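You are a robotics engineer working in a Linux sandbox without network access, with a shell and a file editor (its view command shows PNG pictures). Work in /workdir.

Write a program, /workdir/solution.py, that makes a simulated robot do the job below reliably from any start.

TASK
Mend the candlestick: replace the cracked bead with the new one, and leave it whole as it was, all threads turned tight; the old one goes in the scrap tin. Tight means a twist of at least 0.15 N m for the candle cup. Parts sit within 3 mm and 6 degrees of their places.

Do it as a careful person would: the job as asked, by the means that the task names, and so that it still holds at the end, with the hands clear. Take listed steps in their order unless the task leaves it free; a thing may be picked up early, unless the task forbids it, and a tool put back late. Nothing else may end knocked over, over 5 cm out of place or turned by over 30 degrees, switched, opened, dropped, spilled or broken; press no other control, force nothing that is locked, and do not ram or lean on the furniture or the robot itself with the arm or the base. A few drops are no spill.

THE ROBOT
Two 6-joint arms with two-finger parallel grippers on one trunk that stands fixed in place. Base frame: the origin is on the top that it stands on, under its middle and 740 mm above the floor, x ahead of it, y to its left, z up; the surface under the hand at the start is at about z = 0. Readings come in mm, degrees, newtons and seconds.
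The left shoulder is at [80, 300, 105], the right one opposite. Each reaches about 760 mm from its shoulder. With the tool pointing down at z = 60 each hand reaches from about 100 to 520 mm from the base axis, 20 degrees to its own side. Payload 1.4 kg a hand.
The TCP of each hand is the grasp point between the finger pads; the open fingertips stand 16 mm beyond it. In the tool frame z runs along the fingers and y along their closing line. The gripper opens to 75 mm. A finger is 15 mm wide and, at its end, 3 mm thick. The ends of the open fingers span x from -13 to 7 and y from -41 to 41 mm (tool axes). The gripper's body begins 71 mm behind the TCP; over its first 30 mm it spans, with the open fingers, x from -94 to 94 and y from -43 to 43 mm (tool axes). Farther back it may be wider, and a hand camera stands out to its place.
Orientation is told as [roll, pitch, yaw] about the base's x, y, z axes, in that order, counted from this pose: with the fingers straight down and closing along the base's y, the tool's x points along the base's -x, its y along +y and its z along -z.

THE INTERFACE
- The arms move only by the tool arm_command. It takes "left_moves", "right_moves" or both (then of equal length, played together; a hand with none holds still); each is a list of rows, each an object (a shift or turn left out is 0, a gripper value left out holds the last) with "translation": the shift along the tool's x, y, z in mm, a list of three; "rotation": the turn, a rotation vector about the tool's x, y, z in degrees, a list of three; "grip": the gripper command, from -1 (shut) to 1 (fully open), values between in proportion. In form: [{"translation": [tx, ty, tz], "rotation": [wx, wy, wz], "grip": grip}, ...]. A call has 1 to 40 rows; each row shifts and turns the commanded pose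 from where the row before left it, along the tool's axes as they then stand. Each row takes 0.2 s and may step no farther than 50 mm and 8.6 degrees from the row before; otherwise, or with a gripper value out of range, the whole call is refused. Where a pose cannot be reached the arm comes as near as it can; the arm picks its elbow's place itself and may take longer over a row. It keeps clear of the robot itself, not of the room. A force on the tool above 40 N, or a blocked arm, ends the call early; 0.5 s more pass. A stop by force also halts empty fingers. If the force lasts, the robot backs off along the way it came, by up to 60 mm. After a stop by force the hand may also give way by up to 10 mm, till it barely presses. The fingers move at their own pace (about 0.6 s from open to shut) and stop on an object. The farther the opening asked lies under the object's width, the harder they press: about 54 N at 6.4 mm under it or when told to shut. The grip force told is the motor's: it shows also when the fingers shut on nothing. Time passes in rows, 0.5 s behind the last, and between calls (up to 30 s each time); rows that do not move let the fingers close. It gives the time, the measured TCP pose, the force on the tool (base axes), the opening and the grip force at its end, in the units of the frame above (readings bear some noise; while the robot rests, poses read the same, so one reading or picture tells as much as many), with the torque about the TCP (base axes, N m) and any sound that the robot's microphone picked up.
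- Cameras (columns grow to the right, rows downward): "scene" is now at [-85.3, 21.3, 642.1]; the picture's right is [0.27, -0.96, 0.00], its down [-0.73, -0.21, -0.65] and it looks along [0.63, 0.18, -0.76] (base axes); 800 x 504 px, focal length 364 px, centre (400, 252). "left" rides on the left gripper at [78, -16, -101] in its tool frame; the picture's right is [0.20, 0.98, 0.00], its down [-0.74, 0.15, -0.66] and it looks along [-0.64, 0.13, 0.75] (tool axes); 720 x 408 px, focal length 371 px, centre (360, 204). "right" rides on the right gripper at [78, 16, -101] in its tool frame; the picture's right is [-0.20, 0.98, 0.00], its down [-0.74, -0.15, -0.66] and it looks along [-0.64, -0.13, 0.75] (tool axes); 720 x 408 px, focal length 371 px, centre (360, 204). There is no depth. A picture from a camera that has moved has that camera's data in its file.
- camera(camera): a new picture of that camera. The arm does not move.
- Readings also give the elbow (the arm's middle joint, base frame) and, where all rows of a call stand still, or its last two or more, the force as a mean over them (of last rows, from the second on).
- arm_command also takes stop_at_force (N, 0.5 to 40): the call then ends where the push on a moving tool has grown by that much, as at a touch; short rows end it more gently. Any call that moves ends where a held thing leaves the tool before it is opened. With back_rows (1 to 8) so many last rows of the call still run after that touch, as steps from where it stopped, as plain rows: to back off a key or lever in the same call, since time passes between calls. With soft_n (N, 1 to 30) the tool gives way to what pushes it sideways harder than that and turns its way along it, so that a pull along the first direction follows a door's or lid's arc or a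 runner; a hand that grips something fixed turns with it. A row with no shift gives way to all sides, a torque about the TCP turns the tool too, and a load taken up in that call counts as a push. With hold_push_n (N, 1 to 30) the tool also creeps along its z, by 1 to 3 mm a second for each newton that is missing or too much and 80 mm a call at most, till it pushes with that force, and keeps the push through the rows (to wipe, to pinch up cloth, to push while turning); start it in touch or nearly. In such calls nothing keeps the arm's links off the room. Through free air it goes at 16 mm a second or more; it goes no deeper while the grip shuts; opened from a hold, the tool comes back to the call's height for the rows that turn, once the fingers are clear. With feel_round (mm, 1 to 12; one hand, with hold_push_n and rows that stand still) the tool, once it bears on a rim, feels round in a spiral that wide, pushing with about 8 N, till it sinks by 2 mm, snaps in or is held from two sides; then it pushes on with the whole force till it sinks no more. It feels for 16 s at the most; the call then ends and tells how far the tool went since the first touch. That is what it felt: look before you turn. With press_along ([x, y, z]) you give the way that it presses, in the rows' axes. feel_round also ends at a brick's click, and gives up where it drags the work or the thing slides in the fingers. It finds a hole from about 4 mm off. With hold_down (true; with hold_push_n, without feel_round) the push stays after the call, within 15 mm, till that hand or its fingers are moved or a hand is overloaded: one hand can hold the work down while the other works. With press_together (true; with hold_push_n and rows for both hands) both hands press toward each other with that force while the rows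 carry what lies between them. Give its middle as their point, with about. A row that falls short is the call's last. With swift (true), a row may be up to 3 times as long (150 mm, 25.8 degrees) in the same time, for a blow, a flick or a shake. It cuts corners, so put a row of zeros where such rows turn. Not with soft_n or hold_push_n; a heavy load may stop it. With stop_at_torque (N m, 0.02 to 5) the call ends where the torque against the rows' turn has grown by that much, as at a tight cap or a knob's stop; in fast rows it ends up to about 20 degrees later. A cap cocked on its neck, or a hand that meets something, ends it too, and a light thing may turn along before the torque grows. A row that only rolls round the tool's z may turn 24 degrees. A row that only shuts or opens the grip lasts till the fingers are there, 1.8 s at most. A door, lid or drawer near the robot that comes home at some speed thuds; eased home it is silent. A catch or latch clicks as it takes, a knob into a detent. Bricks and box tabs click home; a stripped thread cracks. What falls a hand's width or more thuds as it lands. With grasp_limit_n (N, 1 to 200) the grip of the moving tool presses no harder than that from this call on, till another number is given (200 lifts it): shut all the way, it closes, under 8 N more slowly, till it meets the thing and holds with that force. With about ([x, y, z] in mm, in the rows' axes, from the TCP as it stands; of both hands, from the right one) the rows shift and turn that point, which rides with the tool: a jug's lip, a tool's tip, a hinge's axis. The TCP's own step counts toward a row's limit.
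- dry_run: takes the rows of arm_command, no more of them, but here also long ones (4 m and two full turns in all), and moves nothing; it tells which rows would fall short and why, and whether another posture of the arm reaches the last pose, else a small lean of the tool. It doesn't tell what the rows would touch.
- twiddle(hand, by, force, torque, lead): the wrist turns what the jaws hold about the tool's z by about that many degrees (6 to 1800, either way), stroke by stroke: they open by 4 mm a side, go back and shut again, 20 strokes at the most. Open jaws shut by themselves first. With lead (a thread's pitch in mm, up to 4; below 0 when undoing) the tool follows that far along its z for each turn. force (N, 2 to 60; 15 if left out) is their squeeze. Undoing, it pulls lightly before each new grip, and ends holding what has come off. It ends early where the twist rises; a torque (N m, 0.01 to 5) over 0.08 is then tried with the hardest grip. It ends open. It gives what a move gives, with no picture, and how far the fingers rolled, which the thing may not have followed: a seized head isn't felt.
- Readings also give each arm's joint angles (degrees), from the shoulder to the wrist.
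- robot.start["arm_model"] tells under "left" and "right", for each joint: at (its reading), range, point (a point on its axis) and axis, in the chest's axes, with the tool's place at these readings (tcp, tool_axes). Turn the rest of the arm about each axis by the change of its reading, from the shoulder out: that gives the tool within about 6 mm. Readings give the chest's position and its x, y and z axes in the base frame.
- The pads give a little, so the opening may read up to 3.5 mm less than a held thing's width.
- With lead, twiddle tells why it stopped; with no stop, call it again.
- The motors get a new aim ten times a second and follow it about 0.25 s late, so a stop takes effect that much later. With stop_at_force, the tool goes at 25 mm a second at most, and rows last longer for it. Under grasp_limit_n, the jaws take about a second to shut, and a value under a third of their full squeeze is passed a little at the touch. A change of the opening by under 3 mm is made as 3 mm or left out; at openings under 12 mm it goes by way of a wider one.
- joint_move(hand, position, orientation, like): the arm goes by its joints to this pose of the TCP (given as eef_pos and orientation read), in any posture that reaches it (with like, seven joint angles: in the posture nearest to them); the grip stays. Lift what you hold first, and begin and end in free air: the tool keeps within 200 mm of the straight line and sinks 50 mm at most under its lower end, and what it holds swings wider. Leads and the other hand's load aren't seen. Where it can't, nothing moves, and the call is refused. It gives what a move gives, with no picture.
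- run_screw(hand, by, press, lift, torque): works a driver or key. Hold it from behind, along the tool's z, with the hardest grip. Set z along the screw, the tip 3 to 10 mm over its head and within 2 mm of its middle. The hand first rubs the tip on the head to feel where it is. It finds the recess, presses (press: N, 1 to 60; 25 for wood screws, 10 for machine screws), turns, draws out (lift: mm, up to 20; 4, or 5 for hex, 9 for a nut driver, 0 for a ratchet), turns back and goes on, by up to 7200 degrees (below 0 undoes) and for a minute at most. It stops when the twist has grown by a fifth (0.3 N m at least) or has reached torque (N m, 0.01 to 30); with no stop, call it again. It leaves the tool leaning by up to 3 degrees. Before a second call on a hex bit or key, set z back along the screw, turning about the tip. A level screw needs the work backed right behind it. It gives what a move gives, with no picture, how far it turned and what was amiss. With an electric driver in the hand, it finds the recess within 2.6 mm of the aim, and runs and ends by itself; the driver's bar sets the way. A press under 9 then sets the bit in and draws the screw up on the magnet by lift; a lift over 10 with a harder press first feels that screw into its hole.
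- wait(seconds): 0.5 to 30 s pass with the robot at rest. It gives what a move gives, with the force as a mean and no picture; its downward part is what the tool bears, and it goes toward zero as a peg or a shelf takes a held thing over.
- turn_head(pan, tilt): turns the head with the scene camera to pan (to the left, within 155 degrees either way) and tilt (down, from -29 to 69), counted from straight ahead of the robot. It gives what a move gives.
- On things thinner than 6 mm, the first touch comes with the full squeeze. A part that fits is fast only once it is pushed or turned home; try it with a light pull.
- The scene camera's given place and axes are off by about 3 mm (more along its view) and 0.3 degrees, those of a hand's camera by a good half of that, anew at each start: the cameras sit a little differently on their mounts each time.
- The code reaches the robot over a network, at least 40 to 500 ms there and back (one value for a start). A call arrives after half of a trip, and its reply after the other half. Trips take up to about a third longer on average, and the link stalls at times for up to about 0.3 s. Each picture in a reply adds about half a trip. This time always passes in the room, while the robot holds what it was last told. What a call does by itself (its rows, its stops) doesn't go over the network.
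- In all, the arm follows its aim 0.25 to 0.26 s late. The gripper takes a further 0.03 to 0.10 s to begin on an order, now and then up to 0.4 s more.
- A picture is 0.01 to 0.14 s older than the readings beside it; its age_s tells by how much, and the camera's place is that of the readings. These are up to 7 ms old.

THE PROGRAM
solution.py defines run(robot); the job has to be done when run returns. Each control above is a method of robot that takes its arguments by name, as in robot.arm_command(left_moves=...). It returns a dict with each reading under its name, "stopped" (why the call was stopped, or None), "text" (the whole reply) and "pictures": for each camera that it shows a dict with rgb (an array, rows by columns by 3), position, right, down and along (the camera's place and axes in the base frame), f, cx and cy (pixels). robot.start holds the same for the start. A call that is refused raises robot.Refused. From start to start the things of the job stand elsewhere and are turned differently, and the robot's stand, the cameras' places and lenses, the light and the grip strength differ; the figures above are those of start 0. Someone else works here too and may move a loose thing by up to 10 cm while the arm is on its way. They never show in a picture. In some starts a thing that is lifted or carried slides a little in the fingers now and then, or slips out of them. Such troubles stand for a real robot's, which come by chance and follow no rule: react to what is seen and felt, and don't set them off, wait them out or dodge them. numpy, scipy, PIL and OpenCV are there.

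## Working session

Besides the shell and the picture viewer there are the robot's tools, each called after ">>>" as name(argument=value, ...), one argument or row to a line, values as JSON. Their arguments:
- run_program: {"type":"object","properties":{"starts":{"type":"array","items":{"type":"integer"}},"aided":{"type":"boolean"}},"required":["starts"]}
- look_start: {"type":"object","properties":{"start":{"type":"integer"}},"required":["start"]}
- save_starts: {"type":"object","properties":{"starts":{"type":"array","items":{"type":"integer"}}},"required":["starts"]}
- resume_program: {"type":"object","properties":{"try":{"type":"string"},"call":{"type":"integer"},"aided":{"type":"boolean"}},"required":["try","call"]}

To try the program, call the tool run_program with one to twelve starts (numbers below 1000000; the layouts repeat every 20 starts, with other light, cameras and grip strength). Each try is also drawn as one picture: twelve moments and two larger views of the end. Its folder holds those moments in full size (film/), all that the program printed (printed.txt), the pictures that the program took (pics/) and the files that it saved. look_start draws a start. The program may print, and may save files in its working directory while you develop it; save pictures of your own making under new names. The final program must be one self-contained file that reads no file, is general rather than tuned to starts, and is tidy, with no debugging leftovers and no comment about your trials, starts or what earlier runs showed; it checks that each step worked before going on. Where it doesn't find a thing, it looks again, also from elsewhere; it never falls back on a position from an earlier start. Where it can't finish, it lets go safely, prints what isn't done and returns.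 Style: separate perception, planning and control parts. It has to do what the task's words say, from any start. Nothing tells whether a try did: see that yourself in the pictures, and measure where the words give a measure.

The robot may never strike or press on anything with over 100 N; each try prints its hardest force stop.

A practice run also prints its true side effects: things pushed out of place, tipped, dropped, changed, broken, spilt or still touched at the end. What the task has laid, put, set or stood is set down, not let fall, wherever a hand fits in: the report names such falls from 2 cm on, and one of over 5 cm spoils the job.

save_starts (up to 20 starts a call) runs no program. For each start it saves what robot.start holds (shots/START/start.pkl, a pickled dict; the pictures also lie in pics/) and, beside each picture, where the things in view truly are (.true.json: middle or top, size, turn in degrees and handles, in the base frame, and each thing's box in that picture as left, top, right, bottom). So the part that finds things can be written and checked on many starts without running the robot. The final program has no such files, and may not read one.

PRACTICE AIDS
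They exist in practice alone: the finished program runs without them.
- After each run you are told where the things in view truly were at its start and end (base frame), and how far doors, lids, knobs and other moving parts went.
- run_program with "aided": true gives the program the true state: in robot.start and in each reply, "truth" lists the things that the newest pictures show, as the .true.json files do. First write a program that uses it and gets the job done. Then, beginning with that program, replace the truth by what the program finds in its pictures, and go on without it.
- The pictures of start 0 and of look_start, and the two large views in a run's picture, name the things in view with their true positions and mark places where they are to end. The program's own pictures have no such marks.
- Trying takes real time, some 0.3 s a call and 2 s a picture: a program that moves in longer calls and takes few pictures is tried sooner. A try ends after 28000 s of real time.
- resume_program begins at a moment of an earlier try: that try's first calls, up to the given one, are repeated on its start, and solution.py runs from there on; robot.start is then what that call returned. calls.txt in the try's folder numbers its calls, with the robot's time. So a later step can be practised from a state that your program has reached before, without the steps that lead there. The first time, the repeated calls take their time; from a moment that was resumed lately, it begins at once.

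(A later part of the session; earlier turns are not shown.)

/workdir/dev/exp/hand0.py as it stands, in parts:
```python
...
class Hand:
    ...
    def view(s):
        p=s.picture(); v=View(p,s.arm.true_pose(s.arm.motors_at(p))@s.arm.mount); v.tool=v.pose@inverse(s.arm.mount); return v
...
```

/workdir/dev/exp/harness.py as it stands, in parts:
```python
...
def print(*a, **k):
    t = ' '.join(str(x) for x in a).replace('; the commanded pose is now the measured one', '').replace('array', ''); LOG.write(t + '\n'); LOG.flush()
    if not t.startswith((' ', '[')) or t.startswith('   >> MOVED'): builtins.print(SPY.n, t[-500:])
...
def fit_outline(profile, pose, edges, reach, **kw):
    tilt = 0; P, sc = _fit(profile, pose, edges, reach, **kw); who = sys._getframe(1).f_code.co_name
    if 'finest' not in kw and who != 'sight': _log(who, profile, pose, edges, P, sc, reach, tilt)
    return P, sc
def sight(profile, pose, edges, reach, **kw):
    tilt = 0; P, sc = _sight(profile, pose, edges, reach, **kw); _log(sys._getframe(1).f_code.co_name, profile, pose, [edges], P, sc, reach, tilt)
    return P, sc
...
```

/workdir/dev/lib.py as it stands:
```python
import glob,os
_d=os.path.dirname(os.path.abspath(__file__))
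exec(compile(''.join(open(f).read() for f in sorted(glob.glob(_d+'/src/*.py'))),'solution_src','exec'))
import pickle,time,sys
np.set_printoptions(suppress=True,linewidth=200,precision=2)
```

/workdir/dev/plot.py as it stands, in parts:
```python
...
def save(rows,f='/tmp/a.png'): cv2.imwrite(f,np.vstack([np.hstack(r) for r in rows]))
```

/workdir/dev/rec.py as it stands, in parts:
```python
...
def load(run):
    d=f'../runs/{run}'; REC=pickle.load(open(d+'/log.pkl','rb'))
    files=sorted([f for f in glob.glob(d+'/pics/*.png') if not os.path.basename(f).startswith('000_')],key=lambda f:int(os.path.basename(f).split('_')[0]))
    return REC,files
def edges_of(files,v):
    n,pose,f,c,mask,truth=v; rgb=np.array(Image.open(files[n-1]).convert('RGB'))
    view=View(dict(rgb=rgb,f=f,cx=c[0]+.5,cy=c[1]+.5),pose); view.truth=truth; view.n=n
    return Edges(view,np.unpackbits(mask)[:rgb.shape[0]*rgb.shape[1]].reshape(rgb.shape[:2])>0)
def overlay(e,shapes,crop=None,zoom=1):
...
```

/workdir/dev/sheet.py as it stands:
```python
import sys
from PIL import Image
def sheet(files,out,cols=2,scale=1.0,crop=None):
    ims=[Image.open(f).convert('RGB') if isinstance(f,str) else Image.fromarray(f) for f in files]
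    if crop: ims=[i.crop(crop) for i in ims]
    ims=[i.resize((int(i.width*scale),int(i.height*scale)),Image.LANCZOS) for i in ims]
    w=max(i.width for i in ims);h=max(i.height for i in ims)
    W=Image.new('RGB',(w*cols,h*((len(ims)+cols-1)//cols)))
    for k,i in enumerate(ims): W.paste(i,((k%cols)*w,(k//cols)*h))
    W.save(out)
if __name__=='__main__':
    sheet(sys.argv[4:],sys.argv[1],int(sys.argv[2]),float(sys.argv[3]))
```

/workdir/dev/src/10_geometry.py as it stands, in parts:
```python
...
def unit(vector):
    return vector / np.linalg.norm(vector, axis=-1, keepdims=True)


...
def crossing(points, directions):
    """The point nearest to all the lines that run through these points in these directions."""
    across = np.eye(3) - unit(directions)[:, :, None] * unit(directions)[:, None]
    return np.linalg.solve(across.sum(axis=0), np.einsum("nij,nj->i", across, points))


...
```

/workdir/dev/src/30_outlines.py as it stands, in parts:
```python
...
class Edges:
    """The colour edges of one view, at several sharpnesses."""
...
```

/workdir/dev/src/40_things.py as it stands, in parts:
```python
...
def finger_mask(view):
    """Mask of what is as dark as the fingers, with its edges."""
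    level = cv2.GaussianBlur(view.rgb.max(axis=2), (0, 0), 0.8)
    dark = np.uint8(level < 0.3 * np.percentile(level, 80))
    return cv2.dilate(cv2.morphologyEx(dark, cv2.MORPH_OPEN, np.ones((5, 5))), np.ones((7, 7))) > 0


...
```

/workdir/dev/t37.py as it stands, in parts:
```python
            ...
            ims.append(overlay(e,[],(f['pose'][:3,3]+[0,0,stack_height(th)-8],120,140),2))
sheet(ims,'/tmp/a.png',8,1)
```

>>> run_program(
  starts=[24,30,29,23,28,31],
  aided=true,
)

```text
start 24: the program ran to its end; ended at 1251 s after 593 calls; force stops 0; side effects: none; picture: runs/041_start24/film.png
truly, at the start (base frame, mm): candlestick foot middle [243.0, 39.0, 85.0], turned -68.0 degrees; new bead middle [297.0, 199.0, 22.0], turned -73.0 degrees; silver collar middle [243.0, 39.0, 70.0], turned -68.0 degrees; silver baluster middle [243.0, 39.0, 96.0], turned -68.0 degrees; silver collar middle [243.0, 39.0, 122.0], turned -68.0 degrees; drip pan middle [243.0, 39.0, 155.0], turned -68.0 degrees; candle cup middle [243.0, 39.0, 180.0], turned -68.0 degrees; cracked bead middle [243.0, 39.0, 50.0], turned -68.0 degrees; stick tin top [316.0, -184.0, 4.0], turned -67.0 degrees; black bead pad middle [297.0, 199.0, 4.0], turned -73.0 degrees; scrap tin middle [316.0, -184.0, 14.0], turned -67.0 degrees; candlestick leaflet middle [587.0, 88.0, 133.0], turned -91.0 degrees
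truly, at the end (base frame, mm): candlestick foot middle [246.0, 41.0, 85.0], turned -65.0 degrees; new bead middle [246.0, 40.0, 50.0], turned -58.0 degrees; silver collar middle [246.0, 40.0, 70.0], turned -83.0 degrees; silver baluster middle [246.0, 41.0, 96.0], turned -70.0 degrees; silver collar middle [246.0, 41.0, 122.0], turned -67.0 degrees; jasper bead middle [246.0, 40.0, 138.0], turned -68.0 degrees; drip pan middle [246.0, 40.0, 155.0], turned -50.0 degrees; candle cup middle [246.0, 41.0, 180.0], turned -96.0 degrees; cracked bead middle [314.0, -185.0, 20.0], turned -116.0 degrees; stick tin top [316.0, -184.0, 4.0], turned -67.0 degrees; black bead pad middle [297.0, 199.0, 4.0], turned -73.0 degrees; scrap tin middle [316.0, -184.0, 14.0], turned -67.0 degrees
582 CUP -0.17 -31.0 from 23.0
593 The candlestick is mended, and the cracked bead is in the scrap tin.
593 END 593 1250.3 105 cpu 57

start 30: the program ran to its end; ended at 1254 s after 575 calls; force stops 0; side effects: none; picture: runs/041_start30/film.png
truly, at the start (base frame, mm): candlestick foot middle [179.0, 68.0, 85.0], turned -118.0 degrees; new bead middle [237.0, 334.0, 22.0], turned -88.0 degrees; silver collar middle [179.0, 68.0, 70.0], turned -118.0 degrees; silver baluster middle [179.0, 68.0, 96.0], turned -118.0 degrees; silver collar middle [179.0, 68.0, 122.0], turned -118.0 degrees; drip pan middle [179.0, 68.0, 155.0], turned -118.0 degrees; candle cup middle [179.0, 68.0, 180.0], turned -118.0 degrees; cracked bead middle [179.0, 68.0, 50.0], turned -118.0 degrees; stick tin top [263.0, -135.0, 4.0], turned -59.0 degrees; black bead pad middle [237.0, 334.0, 4.0], turned -88.0 degrees; scrap tin middle [263.0, -135.0, 14.0], turned -59.0 degrees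; candlestick leaflet middle [522.0, 2.0, 133.0], turned -80.0 degrees
truly, at the end (base frame, mm): candlestick foot middle [178.0, 67.0, 85.0], turned -116.0 degrees; new bead middle [178.0, 67.0, 50.0], turned -54.0 degrees; silver collar middle [178.0, 67.0, 70.0], turned -80.0 degrees; silver baluster middle [178.0, 67.0, 96.0], turned -99.0 degrees; silver collar middle [178.0, 67.0, 122.0], turned -102.0 degrees; jasper bead middle [178.0, 67.0, 138.0], turned -114.0 degrees; drip pan middle [178.0, 67.0, 155.0], turned -63.0 degrees; candle cup middle [178.0, 67.0, 180.0], turned -166.0 degrees; cracked bead middle [254.0, -137.0, 18.0], turned 167.0 degrees; stick tin top [263.0, -135.0, 4.0], turned -59.0 degrees; black bead pad middle [238.0, 334.0, 4.0], turned -88.0 degrees; scrap tin middle [263.0, -135.0, 14.0], turned -59.0 degrees
564 CUP -0.19 -51.0 from 5.0
575 The candlestick is mended, and the cracked bead is in the scrap tin.
575 END 575 1252.9 108 cpu 63

start 29: the program ran to its end; ended at 1249 s after 626 calls; force stops 0; side effects: none; picture: runs/041_start29/film.png
truly, at the start (base frame, mm): candlestick foot middle [168.0, 94.0, 85.0], turned -119.0 degrees; new bead middle [294.0, 138.0, 22.0], turned -79.0 degrees; silver collar middle [168.0, 94.0, 70.0], turned -119.0 degrees; silver baluster middle [168.0, 94.0, 96.0], turned -119.0 degrees; silver collar middle [168.0, 94.0, 122.0], turned -119.0 degrees; drip pan middle [168.0, 94.0, 155.0], turned -119.0 degrees; candle cup middle [168.0, 94.0, 180.0], turned -119.0 degrees; cracked bead middle [168.0, 94.0, 50.0], turned -119.0 degrees; stick tin top [332.0, -237.0, 4.0], turned -96.0 degrees; scrap tin middle [332.0, -237.0, 14.0], turned -96.0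 degrees; black bead pad middle [294.0, 138.0, 4.0], turned -79.0 degrees; candlestick leaflet middle [564.0, -68.0, 133.0], turned -75.0 degrees
truly, at the end (base frame, mm): candlestick foot middle [169.0, 89.0, 85.0], turned -114.0 degrees; new bead middle [169.0, 89.0, 50.0], turned -103.0 degrees; silver collar middle [169.0, 89.0, 70.0], turned -103.0 degrees; silver baluster middle [168.0, 88.0, 96.0], turned -101.0 degrees; silver collar middle [168.0, 88.0, 122.0], turned -113.0 degrees; jasper bead middle [168.0, 88.0, 138.0], turned -99.0 degrees; drip pan middle [168.0, 88.0, 155.0], turned -126.0 degrees; candle cup middle [169.0, 89.0, 180.0], turned 158.0 degrees; cracked bead middle [318.0, -237.0, 18.0], turned 165.0 degrees; stick tin top [332.0, -237.0, 4.0], turned -96.0 degrees; scrap tin middle [332.0, -237.0, 14.0], turned -96.0 degrees; black bead pad middle [294.0, 138.0, 4.0], turned -79.0 degrees
615 CUP -0.14 -88.0 from -33.0
626 The candlestick is mended, and the cracked bead is in the scrap tin.
626 END 626 1248.4 107 cpu 54

start 23: the program ran to its end; ended at 1450 s after 588 calls; force stops 0; side effects: none; picture: runs/041_start23/film.png
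truly, at the start (base frame, mm): candlestick foot middle [127.0, 107.0, 85.0], turned -104.0 degrees; silver collar middle [127.0, 107.0, 70.0], turned -104.0 degrees; silver baluster middle [127.0, 107.0, 96.0], turned -104.0 degrees; silver collar middle [127.0, 107.0, 122.0], turned -104.0 degrees; drip pan middle [127.0, 107.0, 155.0], turned -104.0 degrees; candle cup middle [127.0, 107.0, 180.0], turned -104.0 degrees; cracked bead middle [127.0, 107.0, 50.0], turned -104.0 degrees; stick tin top [204.0, -48.0, 4.0], turned -117.0 degrees; candlestick leaflet middle [470.0, 174.0, 133.0], turned -104.0 degrees; black bead pad middle [199.0, 367.0, 4.0], turned -92.0 degrees; scrap tin middle [204.0, -48.0, 14.0], turned -117.0 degrees
truly, at the end (base frame, mm): candlestick foot middle [125.0, 109.0, 85.0], turned -110.0 degrees; new bead middle [125.0, 110.0, 50.0], turned -168.0 degrees; silver collar middle [125.0, 109.0, 70.0], turned -94.0 degrees; silver baluster middle [125.0, 109.0, 96.0], turned -109.0 degrees; silver collar middle [125.0, 109.0, 122.0], turned -111.0 degrees; jasper bead middle [125.0, 109.0, 138.0], turned -79.0 degrees; drip pan middle [125.0, 109.0, 155.0], turned -65.0 degrees; candle cup middle [125.0, 109.0, 180.0], turned -155.0 degrees; cracked bead middle [200.0, -57.0, 18.0], turned -136.0 degrees; stick tin top [204.0, -48.0, 4.0], turned -117.0 degrees; black bead pad middle [199.0, 367.0, 4.0], turned -92.0 degrees; candlestick leaflet middle [470.0, 174.0, 133.0], turned -104.0 degrees
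578 CUP -0.22 -45.0 from 5.0
588 The candlestick is mended, and the cracked bead is in the scrap tin.
588 END 588 1449.0 109 cpu 67

start 28: the program ran to its end; ended at 1185 s after 554 calls; force stops 0; side effects: none; picture: runs/041_start28/film.png
truly, at the start (base frame, mm): candlestick foot middle [206.0, 147.0, 85.0], turned -117.0 degrees; new bead middle [332.0, 226.0, 22.0], turned -84.0 degrees; silver collar middle [206.0, 147.0, 70.0], turned -117.0 degrees; silver baluster middle [206.0, 147.0, 96.0], turned -117.0 degrees; silver collar middle [206.0, 147.0, 122.0], turned -117.0 degrees; drip pan middle [206.0, 147.0, 155.0], turned -117.0 degrees; candle cup middle [206.0, 147.0, 180.0], turned -117.0 degrees; cracked bead middle [206.0, 147.0, 50.0], turned -117.0 degrees; stick tin top [313.0, -186.0, 4.0], turned -104.0 degrees; black bead pad middle [332.0, 226.0, 4.0], turned -84.0 degrees; scrap tin middle [313.0, -186.0, 14.0], turned -104.0 degrees; candlestick leaflet middle [603.0, 23.0, 133.0], turned -89.0 degrees
truly, at the end (base frame, mm): candlestick foot middle [209.0, 148.0, 85.0], turned -115.0 degrees; new bead middle [209.0, 148.0, 50.0], turned -111.0 degrees; silver collar middle [209.0, 148.0, 70.0], turned -119.0 degrees; silver baluster middle [209.0, 148.0, 96.0], turned -118.0 degrees; silver collar middle [209.0, 148.0, 122.0], turned 168.0 degrees; jasper bead middle [209.0, 148.0, 138.0], turned -132.0 degrees; drip pan middle [209.0, 148.0, 155.0], turned -146.0 degrees; candle cup middle [209.0, 148.0, 180.0], turned 177.0 degrees; cracked bead middle [312.0, -187.0, 21.0], turned 176.0 degrees; stick tin top [313.0, -185.0, 4.0], turned -104.0 degrees; black bead pad middle [332.0, 226.0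, 4.0], turned -84.0 degrees; scrap tin middle [313.0, -185.0, 14.0], turned -104.0 degrees
545 CUP -0.24 -68.0 from -7.0
554 The candlestick is mended, and the cracked bead is in the scrap tin.
554 END 554 1184.2 103 cpu 57

start 31: the program ran to its end; ended at 1376 s after 495 calls; force stops 0; side effects: none; picture: runs/041_start31/film.png
truly, at the start (base frame, mm): candlestick foot middle [202.0, 73.0, 85.0], turned -68.0 degrees; new bead middle [275.0, 310.0, 22.0], turned -90.0 degrees; silver collar middle [202.0, 73.0, 70.0], turned -68.0 degrees; silver baluster middle [202.0, 73.0, 96.0], turned -68.0 degrees; silver collar middle [202.0, 73.0, 122.0], turned -68.0 degrees; drip pan middle [202.0, 73.0, 155.0], turned -68.0 degrees; candle cup middle [202.0, 73.0, 180.0], turned -68.0 degrees; cracked bead middle [202.0, 73.0, 50.0], turned -68.0 degrees; stick tin top [323.0, -113.0, 4.0], turned -98.0 degrees; black bead pad middle [275.0, 310.0, 4.0], turned -90.0 degrees; candlestick leaflet middle [534.0, 188.0, 133.0], turned -81.0 degrees; scrap tin middle [323.0, -113.0, 14.0], turned -98.0 degrees
truly, at the end (base frame, mm): 
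271 Trouble: the candlestick is not where it was.
297 Trouble: the left arm fell short.
315 Trouble: the left arm fell short.
334 Trouble: the left arm fell short.
352 Trouble: the left arm fell short.
371 Trouble: the left arm fell short.
390 Trouble: the left arm fell short.
410 Trouble: the left arm fell short.
412 Trouble: stopped in row 2 (left hand): the arm was blocked (hand on the robot's body).
430 Trouble: the left arm fell short.
451 Trouble: the left arm fell short.
470 Trouble: the left arm fell short.
491 Trouble: the left arm fell short.
493 Trouble: stopped in row 4 (left hand): the arm was blocked (hand on the robot's body).
495 Not done: the new bead is not on the rod; the lower collar is not on the rod; the baluster is not on the rod; the upper collar is not on the rod; the red bead is not on the rod; the drip pan is not on the rod; the candle cup is not on the rod; the candle cup has not been turned tight.
495 END 495 1375.6 115 cpu 69
```

```bash
cd /workdir/dev; awk '/^\[2[3-9][0-9] /{p=1} /^\[33[0-9] /{p=0} p' ../runs/041_start31/log.txt | cut -c1-330
```

```text
[236 608s] finds_in_tin
   -> True
[238 608s] take_from_table new bead
   locate_part #[49] 0.68 at [258.6 308.5  11.4] d [-5.9  3.   5.4] | new bead err [-16.4  -1.5   3.4] t0 y-90.0
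   locate_part #[50] 0.59 at [261.9 305.2   7.7] d [-2.6 -0.3  1.7] | new bead err [-13.1  -4.8  -0.3] t0 y-90.0
   confirm_part #[51] 0.52 at [263.7 306.6   4.9] d [-0.4 -0.3 -1. ] | new bead err [-11.3  -3.4  -3.1] t0 y-90.0
   width -0.5
[251 639s] thread_on left new bead
   find_rod #[52] 0.36 at [192.5  76.7   4.7] d [0.  0.  2.5] | candlestick foot err [-8.5  4.7  4.7] t0 y-67.0
   find_rod #[53] 0.50 at [192.5  76.7  -0.3] d [ 0.   0.  -2.5] | candlestick foot err [-8.5  4.7 -0.3] t0 y-67.0
   measure_hold #[53] 0.62 at [194.   75.7 182. ] d [-0.   4.  -0.2] | new bead err [-6.   1.7 -1. ] t1 y-122.0
   offset [ 1.5 -0.9  9.8] ('true', ([-1.,  2.]), 13.0, 1) hold [2.7 0.  6.1]
[258 658s] _feel_for_hole left  new bead
   passes 5 [-10.2  11.5 -16.5]
   >> foot 265 [201.0, 72.0, 85.0] [204.0, 68.0, 88.0] 3
   >> foot 266 [204.0, 68.0, 88.0] [204.0, 68.0, 88.0] 3
   measure_hold #[54] 0.35 at [188.5  78.3 164.2] d [-0.   1.1 -0.3] | new bead err [-5.3  2.4 -1.8] t3 y-122.0
   offset [-3.9  1.6 -8. ] ('true', ([-10.,   8.]), -5.0, 3) hold [3.7 0.  5.4]
   >> foot 267 [204.0, 68.0, 88.0] [204.0, 67.0, 87.0] 3
   >> foot 268 [204.0, 67.0, 87.0] [209.0, 64.0, 85.0] 0
   confirm_stick #[55] 0.21 at [195.1  77.    4.7] d [2.6 0.3 2.5] | candlestick foot err [-13.9  13.    4.7] t0 y-68.0
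Trouble: the candlestick is not where it was.
[271 690s] recover
   locate_stick #[56, 57] 0.31 at [198.9  62.7   3. ] d [  6.5 -14.    3. ] | candlestick foot err [-10.1  -1.3   3. ] t0 y-68.0
[276 709s] find new bead
[276 709s] finds_on_rod new bead
   locate_stick #[58, 59] 0.38 at [198.8  62.7   2.2] d [-0.2  0.   2.2] | candlestick foot err [-10.2  -1.3   2.2] t0 y-68.0
   -> False
[281 719s] find_on_table new bead
   locate_part #[61] 0.70 at [ 36.6 162.1  -4.2] d [-7.6  0.2 -4.2] | new bead err [-17.4  -2.9  -4.2] t180 y105.0
   locate_part #[62] 0.73 at [ 50.2 156.8  -7.6] d [ 5.9 -5.2 -7.6] | new bead err [-3.8 -8.2 -7.6] t180 y105.0
[287 739s] take_from_table new bead
   locate_part #[63] 0.68 at [ 49.1 157.9  -3.9] d [ 5.1 -6.  -8. ] | new bead err [-4.9 -7.1 -3.9] t180 y105.0
   locate_part #[64] 0.67 at [ 39.8 160.3  -6.8] d [ -4.2  -3.6 -10.9] | new bead err [-14.2  -4.7  -6.8] t180 y105.0
   confirm_part #[65] 0.55 at [ 45.3 162.    3.7] d [-0.1 -0.4  0.4] | new bead err [-8.7 -3.   3.7] t180 y105.0
   !! REACH 297 ["left hand out of reach, approached as far as the arm can: row 3 (row 3: the arm would meet the robot's body; short by 5.0 mm and 0.0 degrees)"] [8.5, 139.1, 50.1] [250.9, -434.7, 263.6]
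Trouble: the left arm fell short.
[297 766s] recover
   locate_stick #[66, 67] 0.39 at [198.6  62.7   3. ] d [-0.2  0.   3. ] | candlestick foot err [-10.4  -1.3   3. ] t0 y-68.0
[305 790s] take_from_table new bead
   locate_part #[68] 0.67 at [ 39.5 159.6  -8.1] d [ -5.9  -2.4 -11.9] | new bead err [-14.5  -5.4  -8.1] t180 y106.0
   locate_part #[69] 0.73 at [ 50.4 155.9  -7.7] d [  5.   -6.1 -11.5] | new bead err [-3.6 -9.1 -7.7] t180 y106.0
   confirm_part #[70] 0.55 at [ 45.1 161.1   4.1] d [-0.2 -0.6  1.6] | new bead err [-8.9 -3.9  4.1] t180 y106.0
   !! REACH 315 ["left hand out of reach, approached as far as the arm can: row 3 (row 3: the arm would meet the robot's body; short by 8.0 mm and 0.0 degrees)"] [6.5, 140.4, 50.4] [250.9, -434.9, 263.6]
Trouble: the left arm fell short.
[315 821s] recover
   locate_stick #[71, 72] 0.39 at [198.6  62.4   2.5] d [ 0.  -0.3  2.5] | candlestick foot err [-10.4  -1.6   2.5] t0 y-68.0
[323 844s] take_from_table new bead
   locate_part #[73] 0.68 at [ 39.5 159.9  -7.6] d [ -5.6  -1.2 -11.7] | new bead err [-14.5  -5.1  -7.6] t180 y106.0
   locate_part #[74] 0.71 at [ 49.1 155.2  -7.8] d [  4.   -5.9 -11.9] | new bead err [-4.9 -9.8 -7.8] t180 y106.0
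   confirm_part #[75] 0.53 at [ 45.1 161.6   3.9] d [-0.1 -0.5  1.1] | new bead err [-8.9 -3.4  3.9] t180 y106.0
   !! REACH 334 ["left hand out of reach, approached as far as the arm can: row 3 (row 3: the arm would meet the robot's body; short by 5.0 mm and 0.0 degrees)"] [8.6, 139.2, 50.6] [250.8, -435.0, 263.6]
Trouble: the left arm fell short.
```

View /workdir/runs/041_start31/film.png

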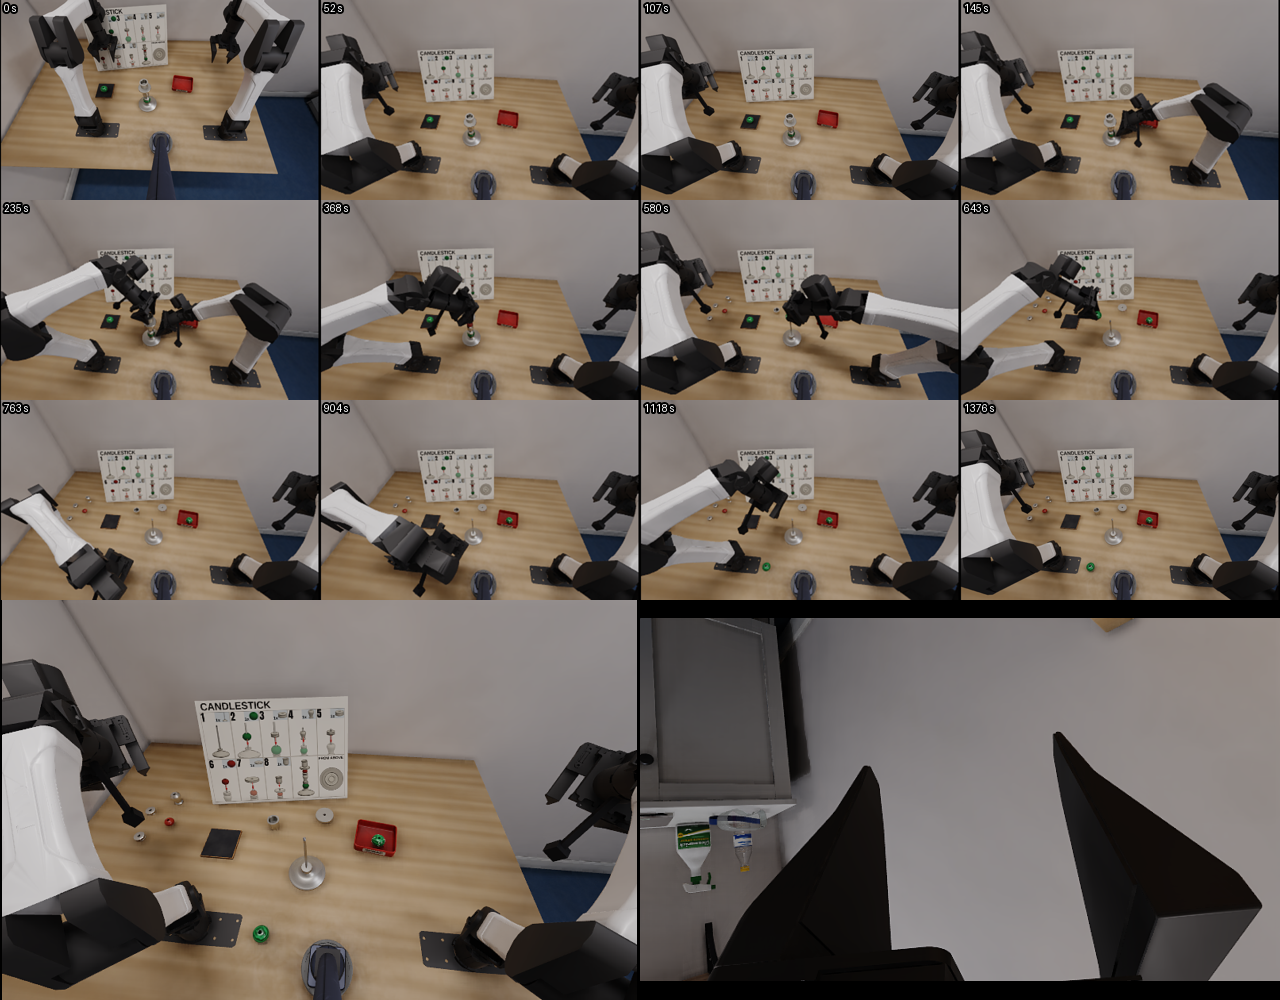

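```bash
cd /workdir/dev; cat > /tmp/e.py <<'P'
import glob,re,numpy as np
np.set_printoptions(suppress=True,precision=1,linewidth=200)
rows={}
for f in sorted(glob.glob('/workdir/runs/03[4-9]*/log.txt')+glob.glob('/workdir/runs/04*/log.txt')):
    part=None; last=None
    for l in open(f):
        m=re.match(r'\[\d+ \d+s\] thread_on (\w+) (.*)',l)
        if m: part=m[2].strip(); last=None
        m=re.match(r"   offset \[(.*?)\] \('true', \(\[(.*?)\]\), (.*?), (\d+)\)",l)
        if m: last=(np.array(m[1].split(),float),np.array(m[2].replace(',',' ').split(),float),float(m[3]),int(m[4]))
        m=re.match(r'   passes (\d+) \[(.*)\]',l)
        if m and last: rows.setdefault(part,[]).append((f.split('/')[3],last[1]-last[0][:2],last[3],int(m[1]),np.array(m[2].split(),float)))
for p,r in rows.items():
    print(p)
    for x in r: print('   ',*x)
P
python /tmp/e.py
```

```text
new bead
    034_start12 [ 1.  -0.2] 2 1 [ -1.3  -0.3 -10.8]
    034_start2 [-1.4  0.1] 2 2 [-2.   6.1 -6.5]
    034_start5 [0.4 0.7] 1 0 [-3.8  2.5 -8.9]
    037_start21 [-0.6 -0.3] 1 0 [ -2.1   4.7 -14.7]
    037_start23 [-0.1 -0.3] 1 1 [ 0.3  0.8 -6.8]
    037_start26 [1.3 0.8] 0 1 [ -0.9   0.2 -14.6]
    037_start27 [-0.1 -1. ] 1 1 [ -2.8   2.1 -15.9]
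    037_start28 [ 0.1 -1.1] 0 0 [-1.7  3.3 -6.4]
    037_start30 [-0.4 -0.5] 0 0 [-2.   3.3 -8.3]
    041_start23 [ 0. -1.] 2 1 [ 0.1  0.4 -7. ]
    041_start24 [-0.6 -0.3] 0 13 [ -0.5   0.4 -12.6]
    041_start28 [0.1 0. ] 1 0 [-2.4  2.2 -7.1]
    041_start29 [ 0.5 -0.5] 1 0 [-0.5  3.1 -6.3]
    041_start30 [-0.8 -0.5] 1 0 [-1.2  3.  -9.1]
    041_start31 [-2.5  2.9] 1 5 [-10.2  11.5 -16.5]
lower collar
    034_start12 [0.1 0.9] 2 0 [-1.7  0.8 -6.3]
    034_start2 [-1.3  0.2] 1 1 [-0.1 -1.  -6.4]
    034_start2 [-0.7  0.1] 1 1 [-0.3 -0.2 -6.3]
    034_start5 [0.  0.3] 1 1 [ -0.3   0.9 -10.4]
    037_start21 [-0.7  0. ] 1 1 [  0.5   0.8 -15.2]
    037_start23 [ 0.2 -0.9] 1 1 [-1.   1.4 -8.5]
    037_start26 [0.9 1.4] 1 1 [ -0.6  -0.8 -13.9]
    037_start27 [-0.6 -0.6] 1 1 [ -0.1   0.4 -10.7]
    037_start28 [-0.8  1.3] 0 1 [-1.  -0.9 -8.4]
    037_start30 [-1.2 -1.1] 1 0 [-1.7  2.  -7.3]
    041_start23 [-0.3 -1.7] 1 0 [-1.5  3.1 -7.4]
    041_start24 [-0.3 -0.6] 2 0 [ -3.3   4.2 -11.5]
    041_start28 [-1.   0.5] 1 1 [-0.8  0.7 -8.7]
    041_start29 [-0.6 -1.3] 2 0 [-1.   3.4 -7.4]
    041_start30 [-0.9 -0.1] 1 1 [ -0.6  -0.6 -11.3]
baluster
    034_start12 [-0.2  0.2] 2 0 [-4.2  3.3 -8.8]
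    034_start5 [-0.7  1.2] 1 1 [-0.1 -0.9 -6.6]
    037_start21 [-0.8 -0.4] 2 1 [  0.4   0.5 -13.5]
    037_start23 [-0.7 -1. ] 2 0 [-2.5  2.3 -7.7]
    037_start26 [0.2 0.7] 1 1 [  0.7  -1.2 -11.5]
    037_start27 [-1.1 -0.9] 1 1 [ 1.  -0.8 -6.7]
    037_start28 [-1.3  1.2] 1 1 [ 0.1 -0.1 -8.9]
    037_start30 [-1.  -0.7] 1 0 [-2.8  3.4 -9.9]
    041_start23 [-1.2 -0.9] 2 0 [-1.3  2.3 -7.4]
    041_start24 [ 0.8 -0.6] 4 3 [-2.1 -1.5 -9.9]
    041_start28 [-1.   0.7] 0 0 [-2.8 -0.8 -8. ]
    041_start29 [-0.6 -1.2] 2 0 [-0.3  2.8 -7.8]
    041_start30 [-0.5  0.8] 1 0 [-3.6  2.6 -7.4]
upper collar
    034_start12 [0.1 0.5] 2 1 [  0.   -0.  -11.8]
    034_start5 [-1.3  0.8] 1 1 [  0.3  -1.3 -10.2]
    037_start21 [-0.6  0.1] 1 1 [  0.2   0.4 -15.9]
    037_start23 [ 0.  -1.3] 1 0 [-0.8  3.3 -6.4]
    037_start26 [0.2 0.1] 0 1 [ -0.   -0.1 -13. ]
    037_start27 [-1.1 -1.1] 1 1 [ -0.    0.3 -12.5]
    037_start28 [-0.3  2.2] 1 2 [-4.6  3.2 -6.8]
    041_start23 [-0.4 -1. ] 1 0 [-0.7  2.1 -7.7]
    041_start24 [ 0.3 -1. ] 1 0 [ -3.7   3.4 -11.9]
    041_start28 [ 0.8 -1.5] 1 0 [-1.4  1.9 -7.3]
    041_start29 [-0.1 -1.1] 2 0 [-0.7  3.1 -7.5]
    041_start30 [-0.8 -0.2] 2 0 [-1.4  2.3 -8.3]
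red bead
    034_start12 [0.1 0. ] 2 0 [-2.8  2.2 -7.6]
    034_start5 [0.  0.8] 0 1 [ -0.4   0.3 -13.4]
    037_start21 [-0.8  0.2] 4 1 [ -0.3  -0.4 -14.1]
    037_start21 [-0.3  0.7] 4 1 [ -0.3  -0.1 -14.1]
    037_start23 [-0.6 -1.2] 1 0 [-0.9  1.6 -6.3]
    037_start26 [1.2 0.2] 1 0 [-1.9  1.1 -8. ]
    037_start27 [-0.3 -1.4] 1 1 [ -0.4   0.6 -13.1]
    037_start28 [-0.7  1.6] 1 1 [-1.4  0.9 -7.2]
    041_start23 [ 0.2 -2.3] 1 0 [-0.2  2.1 -7.8]
    041_start24 [-0.6 -0.1] 4 1 [ -1.2   0.4 -13.7]
    041_start28 [-0.3  1.4] 0 0 [-2.7 -0.1 -6.4]
    041_start29 [ 0.5 -2. ] 1 0 [-2.2  3.1 -7. ]
    041_start30 [-0.5  0.4] 4 0 [-1.1  1.8 -6.2]
drip pan
    034_start12 [0.4 1.4] 1 1 [ -0.7  -0.2 -12.7]
    034_start5 [-0.7  1.5] 1 0 [-2.2  0.5 -6.6]
    037_start21 [-0.1 -0.4] 2 1 [ -0.6   0.1 -13. ]
    037_start23 [-0.6 -0.8] 1 1 [ -0.4   1.  -10.6]
    037_start26 [1.1 0.7] 1 0 [-2.6  1.3 -9.7]
    037_start27 [-0.1 -0.3] 0 0 [-2.   1.4 -8.2]
    037_start28 [-0.3 -0.1] 1 0 [-2.5  0.2 -6.6]
    041_start23 [-0.1 -1.1] 1 0 [-0.5  3.5 -9.9]
    041_start24 [0.  0.6] 1 1 [  0.3  -1.1 -15.4]
    041_start28 [0.1 1.1] 1 0 [-2.4 -0.4 -7.1]
    041_start29 [ 1.  -3.7] 3 3 [ -2.9   2.3 -12.1]
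    041_start30 [-1.5  0.1] 5 0 [-0.7  1.8 -7.7]
candle cup
    034_start12 [-0.5  1.7] 2 17 [ 2.4 -3.6 -3.9]
    034_start5 [-1.6  1.1] 1 11 [ 1.5  1.3 -4.8]
    037_start21 [0.2 0.4] 2 17 [ 0.  -2.5 -6.2]
    037_start23 [ 0.7 -6. ] 8 5 [-1.6  4.7 -4.5]
    037_start26 [0.3 1.9] 1 17 [-0.8 -3.5 -4.1]
    037_start27 [-1.4 -0.2] 1 13 [ 1.3 -0.3 -6. ]
    037_start28 [-0.7  0.3] 1 0 [-2.1 -0.8 -3.5]
    038_start26 [0.5 1.7] 1 17 [-0.8 -3.7 -4. ]
    041_start23 [-1.5 -0.3] 1 0 [ 0.6  0.2 -3.6]
    041_start24 [-1.   0.2] 1 1 [-0.8 -0.7 -2.7]
    041_start28 [-0.6  1.4] 1 0 [-1.3  0.1 -3.4]
    041_start29 [-0.4  0.4] 1 0 [-0.3  1.  -3.1]
    041_start30 [-0.6  0.1] 2 2 [-2.   3.2 -4.1]
```

```bash
cd /workdir/dev; cat > /tmp/e2.py <<'P'
from rec import *
REC,files=load('041_start31'); ims=[]
for f in REC['fits']:
    if f['views'][0][0] in (52,53,54) and (f['who']!='find_rod' or f['reach'][0]<6):
        e=edges_of(files,f['views'][0]); print(f['who'],f['views'][0][0],f['score'],e.view.origin)
        ims.append(overlay(e,[(f['profile'],f['pose'],(255,0,255))],(np.array([192,76,168.]),130,130),4))
Image.fromarray(np.vstack([np.hstack(ims[:2]),np.hstack(ims[2:4])])).save('/tmp/a.png')
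P
./py /tmp/e2.py
```

```text
find_rod 52 0.3616904897071772 [175.41 205.78 211.47]
find_rod 53 0.49768164107667123 [ 326.62 -129.56  166.38]
measure_hold 53 0.6240520467182632 [ 326.62 -129.56  166.38]
measure_hold 54 0.34501806527015133 [ 327.03 -128.87  167.06]
```

View /tmp/a.png

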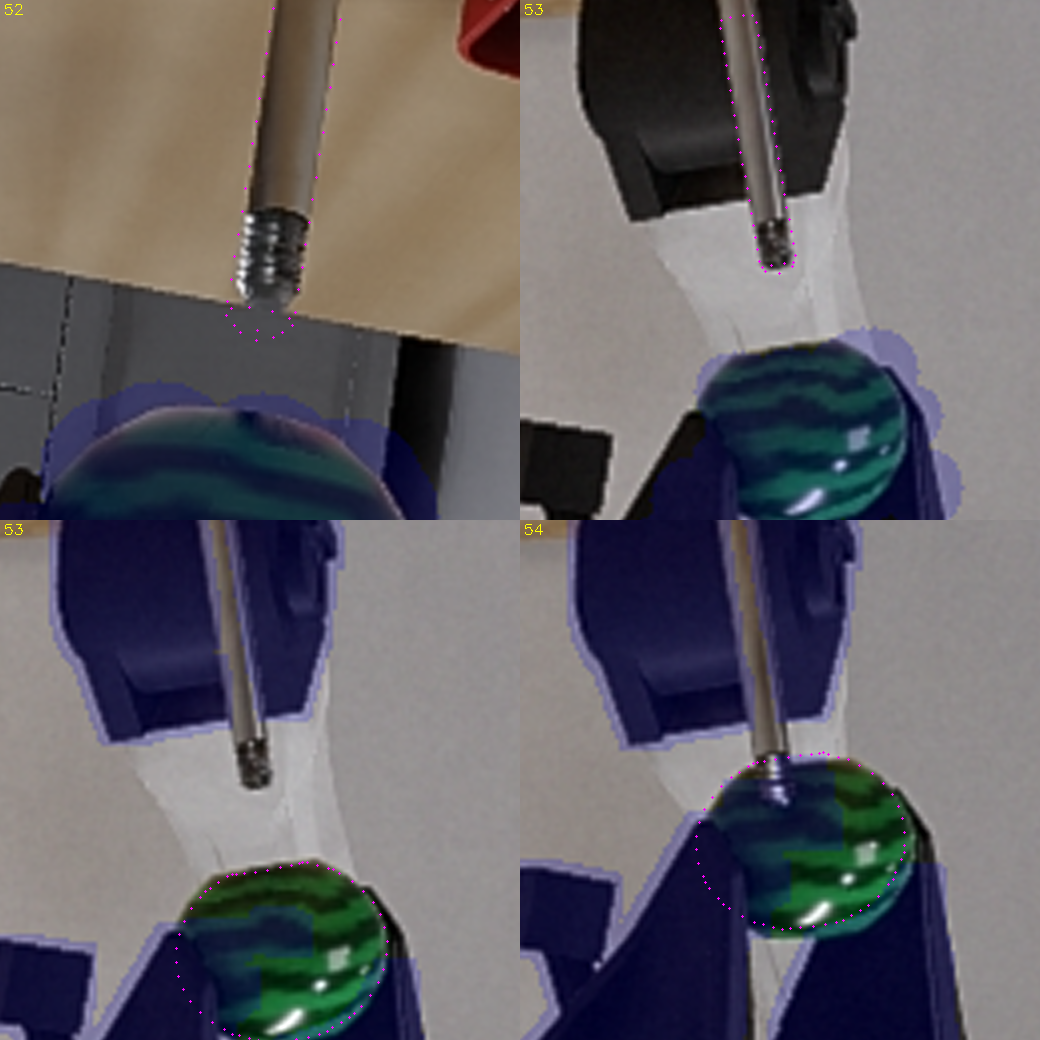

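```bash
cd /workdir/dev; cat > /tmp/e2.py <<'P'
from rec import *
out=[]
for d in sorted(glob.glob('../runs/037*')+glob.glob('../runs/041*')+glob.glob('../runs/034*')):
    run=os.path.basename(d)
    try: REC,files=load(run)
    except Exception: continue
    F=REC['fits']
    for i,f in enumerate(F):
        if f['who']!='measure_hold' or F[i-1]['who']!='find_rod' or F[i-1]['views'][0][0]!=f['views'][0][0]: continue
        own=edges_of(files,F[i-2]['views'][0]); wat=edges_of(files,f['views'][0])
        rod=[F[i-2]['pose'][:3,3],F[i-1]['pose'][:3,3]]; eyes=np.array([own.view.origin,wat.view.origin])*(1,1,0)
        stick=crossing(eyes,np.array(rod)*(1,1,0)-eyes)
        name=[a[2] for a in f['arms'] if a[2]][0]
        ts=[t for t in wat.view.truth+own.view.truth if 'centre' in t]; foot=[t for t in ts if 'foot' in t['name']]
        h=max([t for t in ts if 'foot' not in t['name'] and 'leaflet' not in t['name']],key=lambda t:t['centre'][2])
        if not foot or h['centre'][2]<170: continue
        true=np.subtract(h['centre'],foot[0]['centre'])[:2]
        R=f['guess'][:2,:2]
        e0=R.T@((f['pose'][:3,3]-stick)[:2]-true)
        o=Edges(own.view,finger_mask(own.view)); w=Edges(wat.view,finger_mask(wat.view))
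        P,sc=fit_outline(f['profile'],f['pose'],[o,w],(5,4,2),trust=0.0)
        e1=R.T@((P[:3,3]-stick)[:2]-true)
        P2,sc2=sight(f['profile'],f['pose'],o,(4,0,3))
        m=np.array([P2[:3,3],f['pose'][:3,3]])*(1,1,0); X=crossing(eyes,m-eyes)
        e2=R.T@((X-stick)[:2]-true)
        al=unit(stick-eyes[1])[:2]@R[:,0]
        print(run,f['views'][0][0],f'{name:13s}',f'al {al:.2f} t{h["tilt"]}',e0,e1,e2,f'{f["score"]:.2f} {sc:.2f} {sc2:.2f}',flush=True)
        out.append(np.r_[e0,e1,e2])
out=np.array(out); print(np.sqrt((out**2).mean(0)),out.mean(0))
P
timeout 550 ./py /tmp/e2.py > /tmp/o.txt; awk 'NR%2==0' /tmp/o.txt | cut -c1-130; tail -1 /tmp/o.txt; grep start31 /tmp/o.txt
```

```text
034_start12 58 new bead      al -0.13 t2 [-0.9  -0.54] [-0.9  -0.04] [-0.97 -0.04] 0.69 0.67 0.66
034_start12 72 baluster      al -0.24 t2 [0.28 0.01] [0.28 0.64] [0.13 0.62] 0.20 0.29 0.37
034_start12 86 red bead      al -0.23 t2 [-0.04 -0.12] [-0.17  0.38] [-0.19  0.49] 0.76 0.78 0.81
034_start12 100 candle cup    al -0.24 t2 [ 1.73 -0.56] [ 2.1  -0.43] [ 1.7  -0.43] 0.27 0.33 0.36
034_start2 56 new bead      al -0.70 t2 [0.01 1.37] [-1.61 -0.38] [-1.41 -0.06] 0.66 0.55 0.48
034_start2 65 lower collar  al -0.10 t1 [ 1.28 -0.06] [3.4  2.57] [1.24 0.32] 0.29 0.25 0.33
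034_start2 71 lower collar  al -0.27 t1 [ 0.76 -0.06] [0.26 3.45] [-0.18  3.34] 0.29 0.27 0.25
034_start5 57 lower collar  al -0.21 t1 [ 0.25 -0.14] [ 0.62 -2.14] [0.05 0.85] 0.23 0.22 0.27
034_start5 71 upper collar  al -0.12 t1 [ 1.39 -0.54] [2.77 2.34] [1.07 2.32] 0.27 0.27 0.26
034_start5 85 drip pan      al -0.20 t1 [ 1.3  -1.04] [3.05 0.09] [ 1.18 -0.43] 0.32 0.35 0.44
037_start21 52 new bead      al -0.09 t1 [-0.05  0.67] [0.07 0.17] [-0.02  0.42] 0.60 0.61 0.60
037_start21 66 baluster      al -0.10 t2 [-0.02  0.88] [0.36 1.  ] [-0.02  0.87] 0.28 0.33 0.42
037_start21 80 red bead      al -0.10 t5 [-0.28  0.79] [-0.15  0.29] [-0.23  0.42] 0.73 0.69 0.67
037_start21 87 red bead      al -0.11 t4 [ 0.79 -0.05] [0.66 0.2 ] [0.76 0.19] 0.73 0.76 0.77
037_start21 101 candle cup    al -0.09 t2 [ 0.32 -0.35] [0.32 0.53] [0.23 0.52] 0.37 0.34 0.33
037_start23 56 new bead      al -0.46 t1 [-0.25 -0.07] [-0.38 -0.57] [-0.53 -0.6 ] 0.71 0.60 0.58
037_start23 70 baluster      al -0.74 t2 [-0.2   1.22] [-0.2   0.97] [0.04 1.  ] 0.30 0.31 0.34
037_start23 83 red bead      al -0.79 t1 [-0.72  1.19] [-0.21  0.07] [0.56 0.2 ] 0.74 0.54 0.56
037_start23 97 candle cup    al -0.89 t1 [1.01 1.4 ] [3.38 1.02] [-1.39  0.14] 0.39 0.35 0.29
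037_start23 102 candle cup    al -0.88 t5 [1.74 0.91] [0.86 0.29] [0.22 0.12] 0.32 0.31 0.29
037_start23 107 candle cup    al -0.88 t7 [1.05 2.12] [4.05 1.74] [-1.12  0.99] 0.31 0.28 0.27
037_start23 112 candle cup    al -0.88 t8 [-5.97  1.03] [-0.97  0.53] [-14.65  -3.62] 0.32 0.26 0.16
037_start26 57 lower collar  al -0.23 t1 [ 0.03 -1.65] [5.03 0.1 ] [-0.19 -0.67] 0.33 0.29 0.35
037_start26 71 upper collar  al -0.22 t0 [-0.14 -0.18] [-0.02 -0.05] [-0.2   0.07] 0.35 0.27 0.30
037_start26 85 drip pan      al -0.22 t1 [-0.56 -1.24] [-0.81 -0.11] [-0.78 -0.26] 0.35 0.42 0.48
037_start27 50 new bead      al -0.12 t1 [-0.51  0.91] [-0.38  0.53] [-0.46  0.54] 0.62 0.65 0.70
037_start27 64 baluster      al -0.12 t1 [0.39 1.4 ] [0.77 0.9 ] [0.46 0.91] 0.31 0.32 0.39
037_start27 78 red bead      al -0.12 t1 [-0.58  1.29] [-0.58  1.04] [-0.55  1.04] 0.71 0.75 0.82
037_start27 92 candle cup    al -0.12 t1 [1.04 1.01] [5.29 1.26] [1.06 0.88] 0.28 0.35 0.31
037_start28 52 new bead      al -0.78 t0 [-1.09 -0.17] [-4.97 -3.17] [-1.83 -0.77] 0.62 0.45 0.51
037_start28 66 baluster      al -0.24 t1 [ 1.59 -0.71] [ 1.84 -0.34] [ 1.5  -0.35] 0.28 0.34 0.40
037_start28 80 red bead      al -0.15 t1 [ 1.5  -0.94] [1.5  0.07] [1.34 0.05] 0.72 0.73 0.75
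037_start28 94 candle cup    al -0.39 t1 [0.71 0.33] [3.09 1.83] [0.09 1.75] 0.37 0.31 0.26
037_start30 58 new bead      al -0.38 t0 [0.04 0.61] [0.16 0.12] [0.28 0.02] 0.60 0.53 0.60
037_start30 72 baluster      al -0.46 t1 [0.11 1.16] [0.23 0.54] [0.41 0.57] 0.24 0.29 0.35
041_start23 57 new bead      al -0.46 t2 [-0.85 -0.5 ] [-1.1 -1. ] [-1.13 -1.04] 0.70 0.58 0.57
041_start23 71 baluster      al -0.74 t2 [0.18 1.79] [0.43 1.29] [0.81 1.24] 0.30 0.29 0.30
041_start23 80 upper collar  al -0.74 t1 [-0.41  0.97] [-2.41  2.22] [0.6  0.07] 0.37 0.27 0.26
041_start23 94 drip pan      al -0.79 t1 [-0.92  0.69] [-0.55  0.31] [-0.36  0.25] 0.39 0.40 0.43
041_start24 53 new bead      al -0.21 t0 [0.11 0.65] [-0.26  3.28] [-0.03  1.27] 0.60 0.48 0.66
041_start24 67 baluster      al -0.22 t4 [-0.99 -0.34] [3.89 1.65] [-1.34  1.11] 0.14 0.23 0.35
041_start24 81 red bead      al -0.20 t4 [0.27 0.57] [0.4  1.07] [0.17 1.06] 0.69 0.55 0.79
041_start24 95 candle cup    al -0.21 t1 [0.74 0.68] [4.37 1.42] [0.61 1.28] 0.27 0.24 0.29
041_start28 58 lower collar  al -0.25 t1 [ 1.1  -0.19] [6.1  0.81] [1.01 0.17] 0.39 0.26 0.31
041_start28 72 upper collar  al -0.92 t0 [-2.12 -0.64] [2.87 1.48] [1.31 0.83] 0.38 0.37 0.36
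041_start28 81 red bead      al -0.15 t0 [ 1.02 -0.96] [ 1.02 -0.09] [ 0.89 -0.1 ] 0.70 0.72 0.79
041_start28 95 candle cup    al -0.39 t1 [ 1.43 -0.52] [3.93 0.73] [ 1.59 -0.88] 0.38 0.33 0.28
041_start29 53 new bead      al -0.50 t1 [-0.33 -0.66] [-0.33 -0.53] [-0.25 -0.52] 0.68 0.53 0.43
041_start29 67 baluster      al -0.71 t2 [-1.2   0.53] [-0.32  0.91] [-0.9   0.82] 0.34 0.38 0.37
041_start29 81 red bead      al -0.71 t1 [-1.98 -0.69] [-1.73  0.19] [-0.72  0.6 ] 0.70 0.55 0.58
041_start29 90 drip pan      al -0.87 t3 [-3.79 -0.39] [-0.55  1.48] [-1.55  0.9 ] 0.28 0.39 0.49
041_start30 57 new bead      al -0.39 t1 [0.35 0.83] [0.35 0.83] [0.3  0.95] 0.62 0.62 0.61
041_start30 71 baluster      al -0.46 t1 [ 0.92 -0.15] [1.17 0.22] [0.74 0.2 ] 0.24 0.27 0.29
041_start30 85 red bead      al -0.67 t4 [0.54 0.29] [0.17 0.54] [0.33 0.52] 0.72 0.69 0.71
041_start30 98 candle cup    al -0.68 t2 [0.34 0.51] [3.59 1.64] [-0.39  1.3 ] 0.34 0.35 0.30
[1.23 0.88 2.41 1.33 1.95 0.99] [-0.03  0.19  1.    0.62 -0.13  0.29]
[1.23 0.88 2.41 1.33 1.95 0.99] [-0.03  0.19  1.    0.62 -0.13  0.29]
041_start31 53 new bead      al -0.84 t1 [2.97 2.48] [1.59 1.48] [-1.88 -0.6 ] 0.62 0.57 0.43
```

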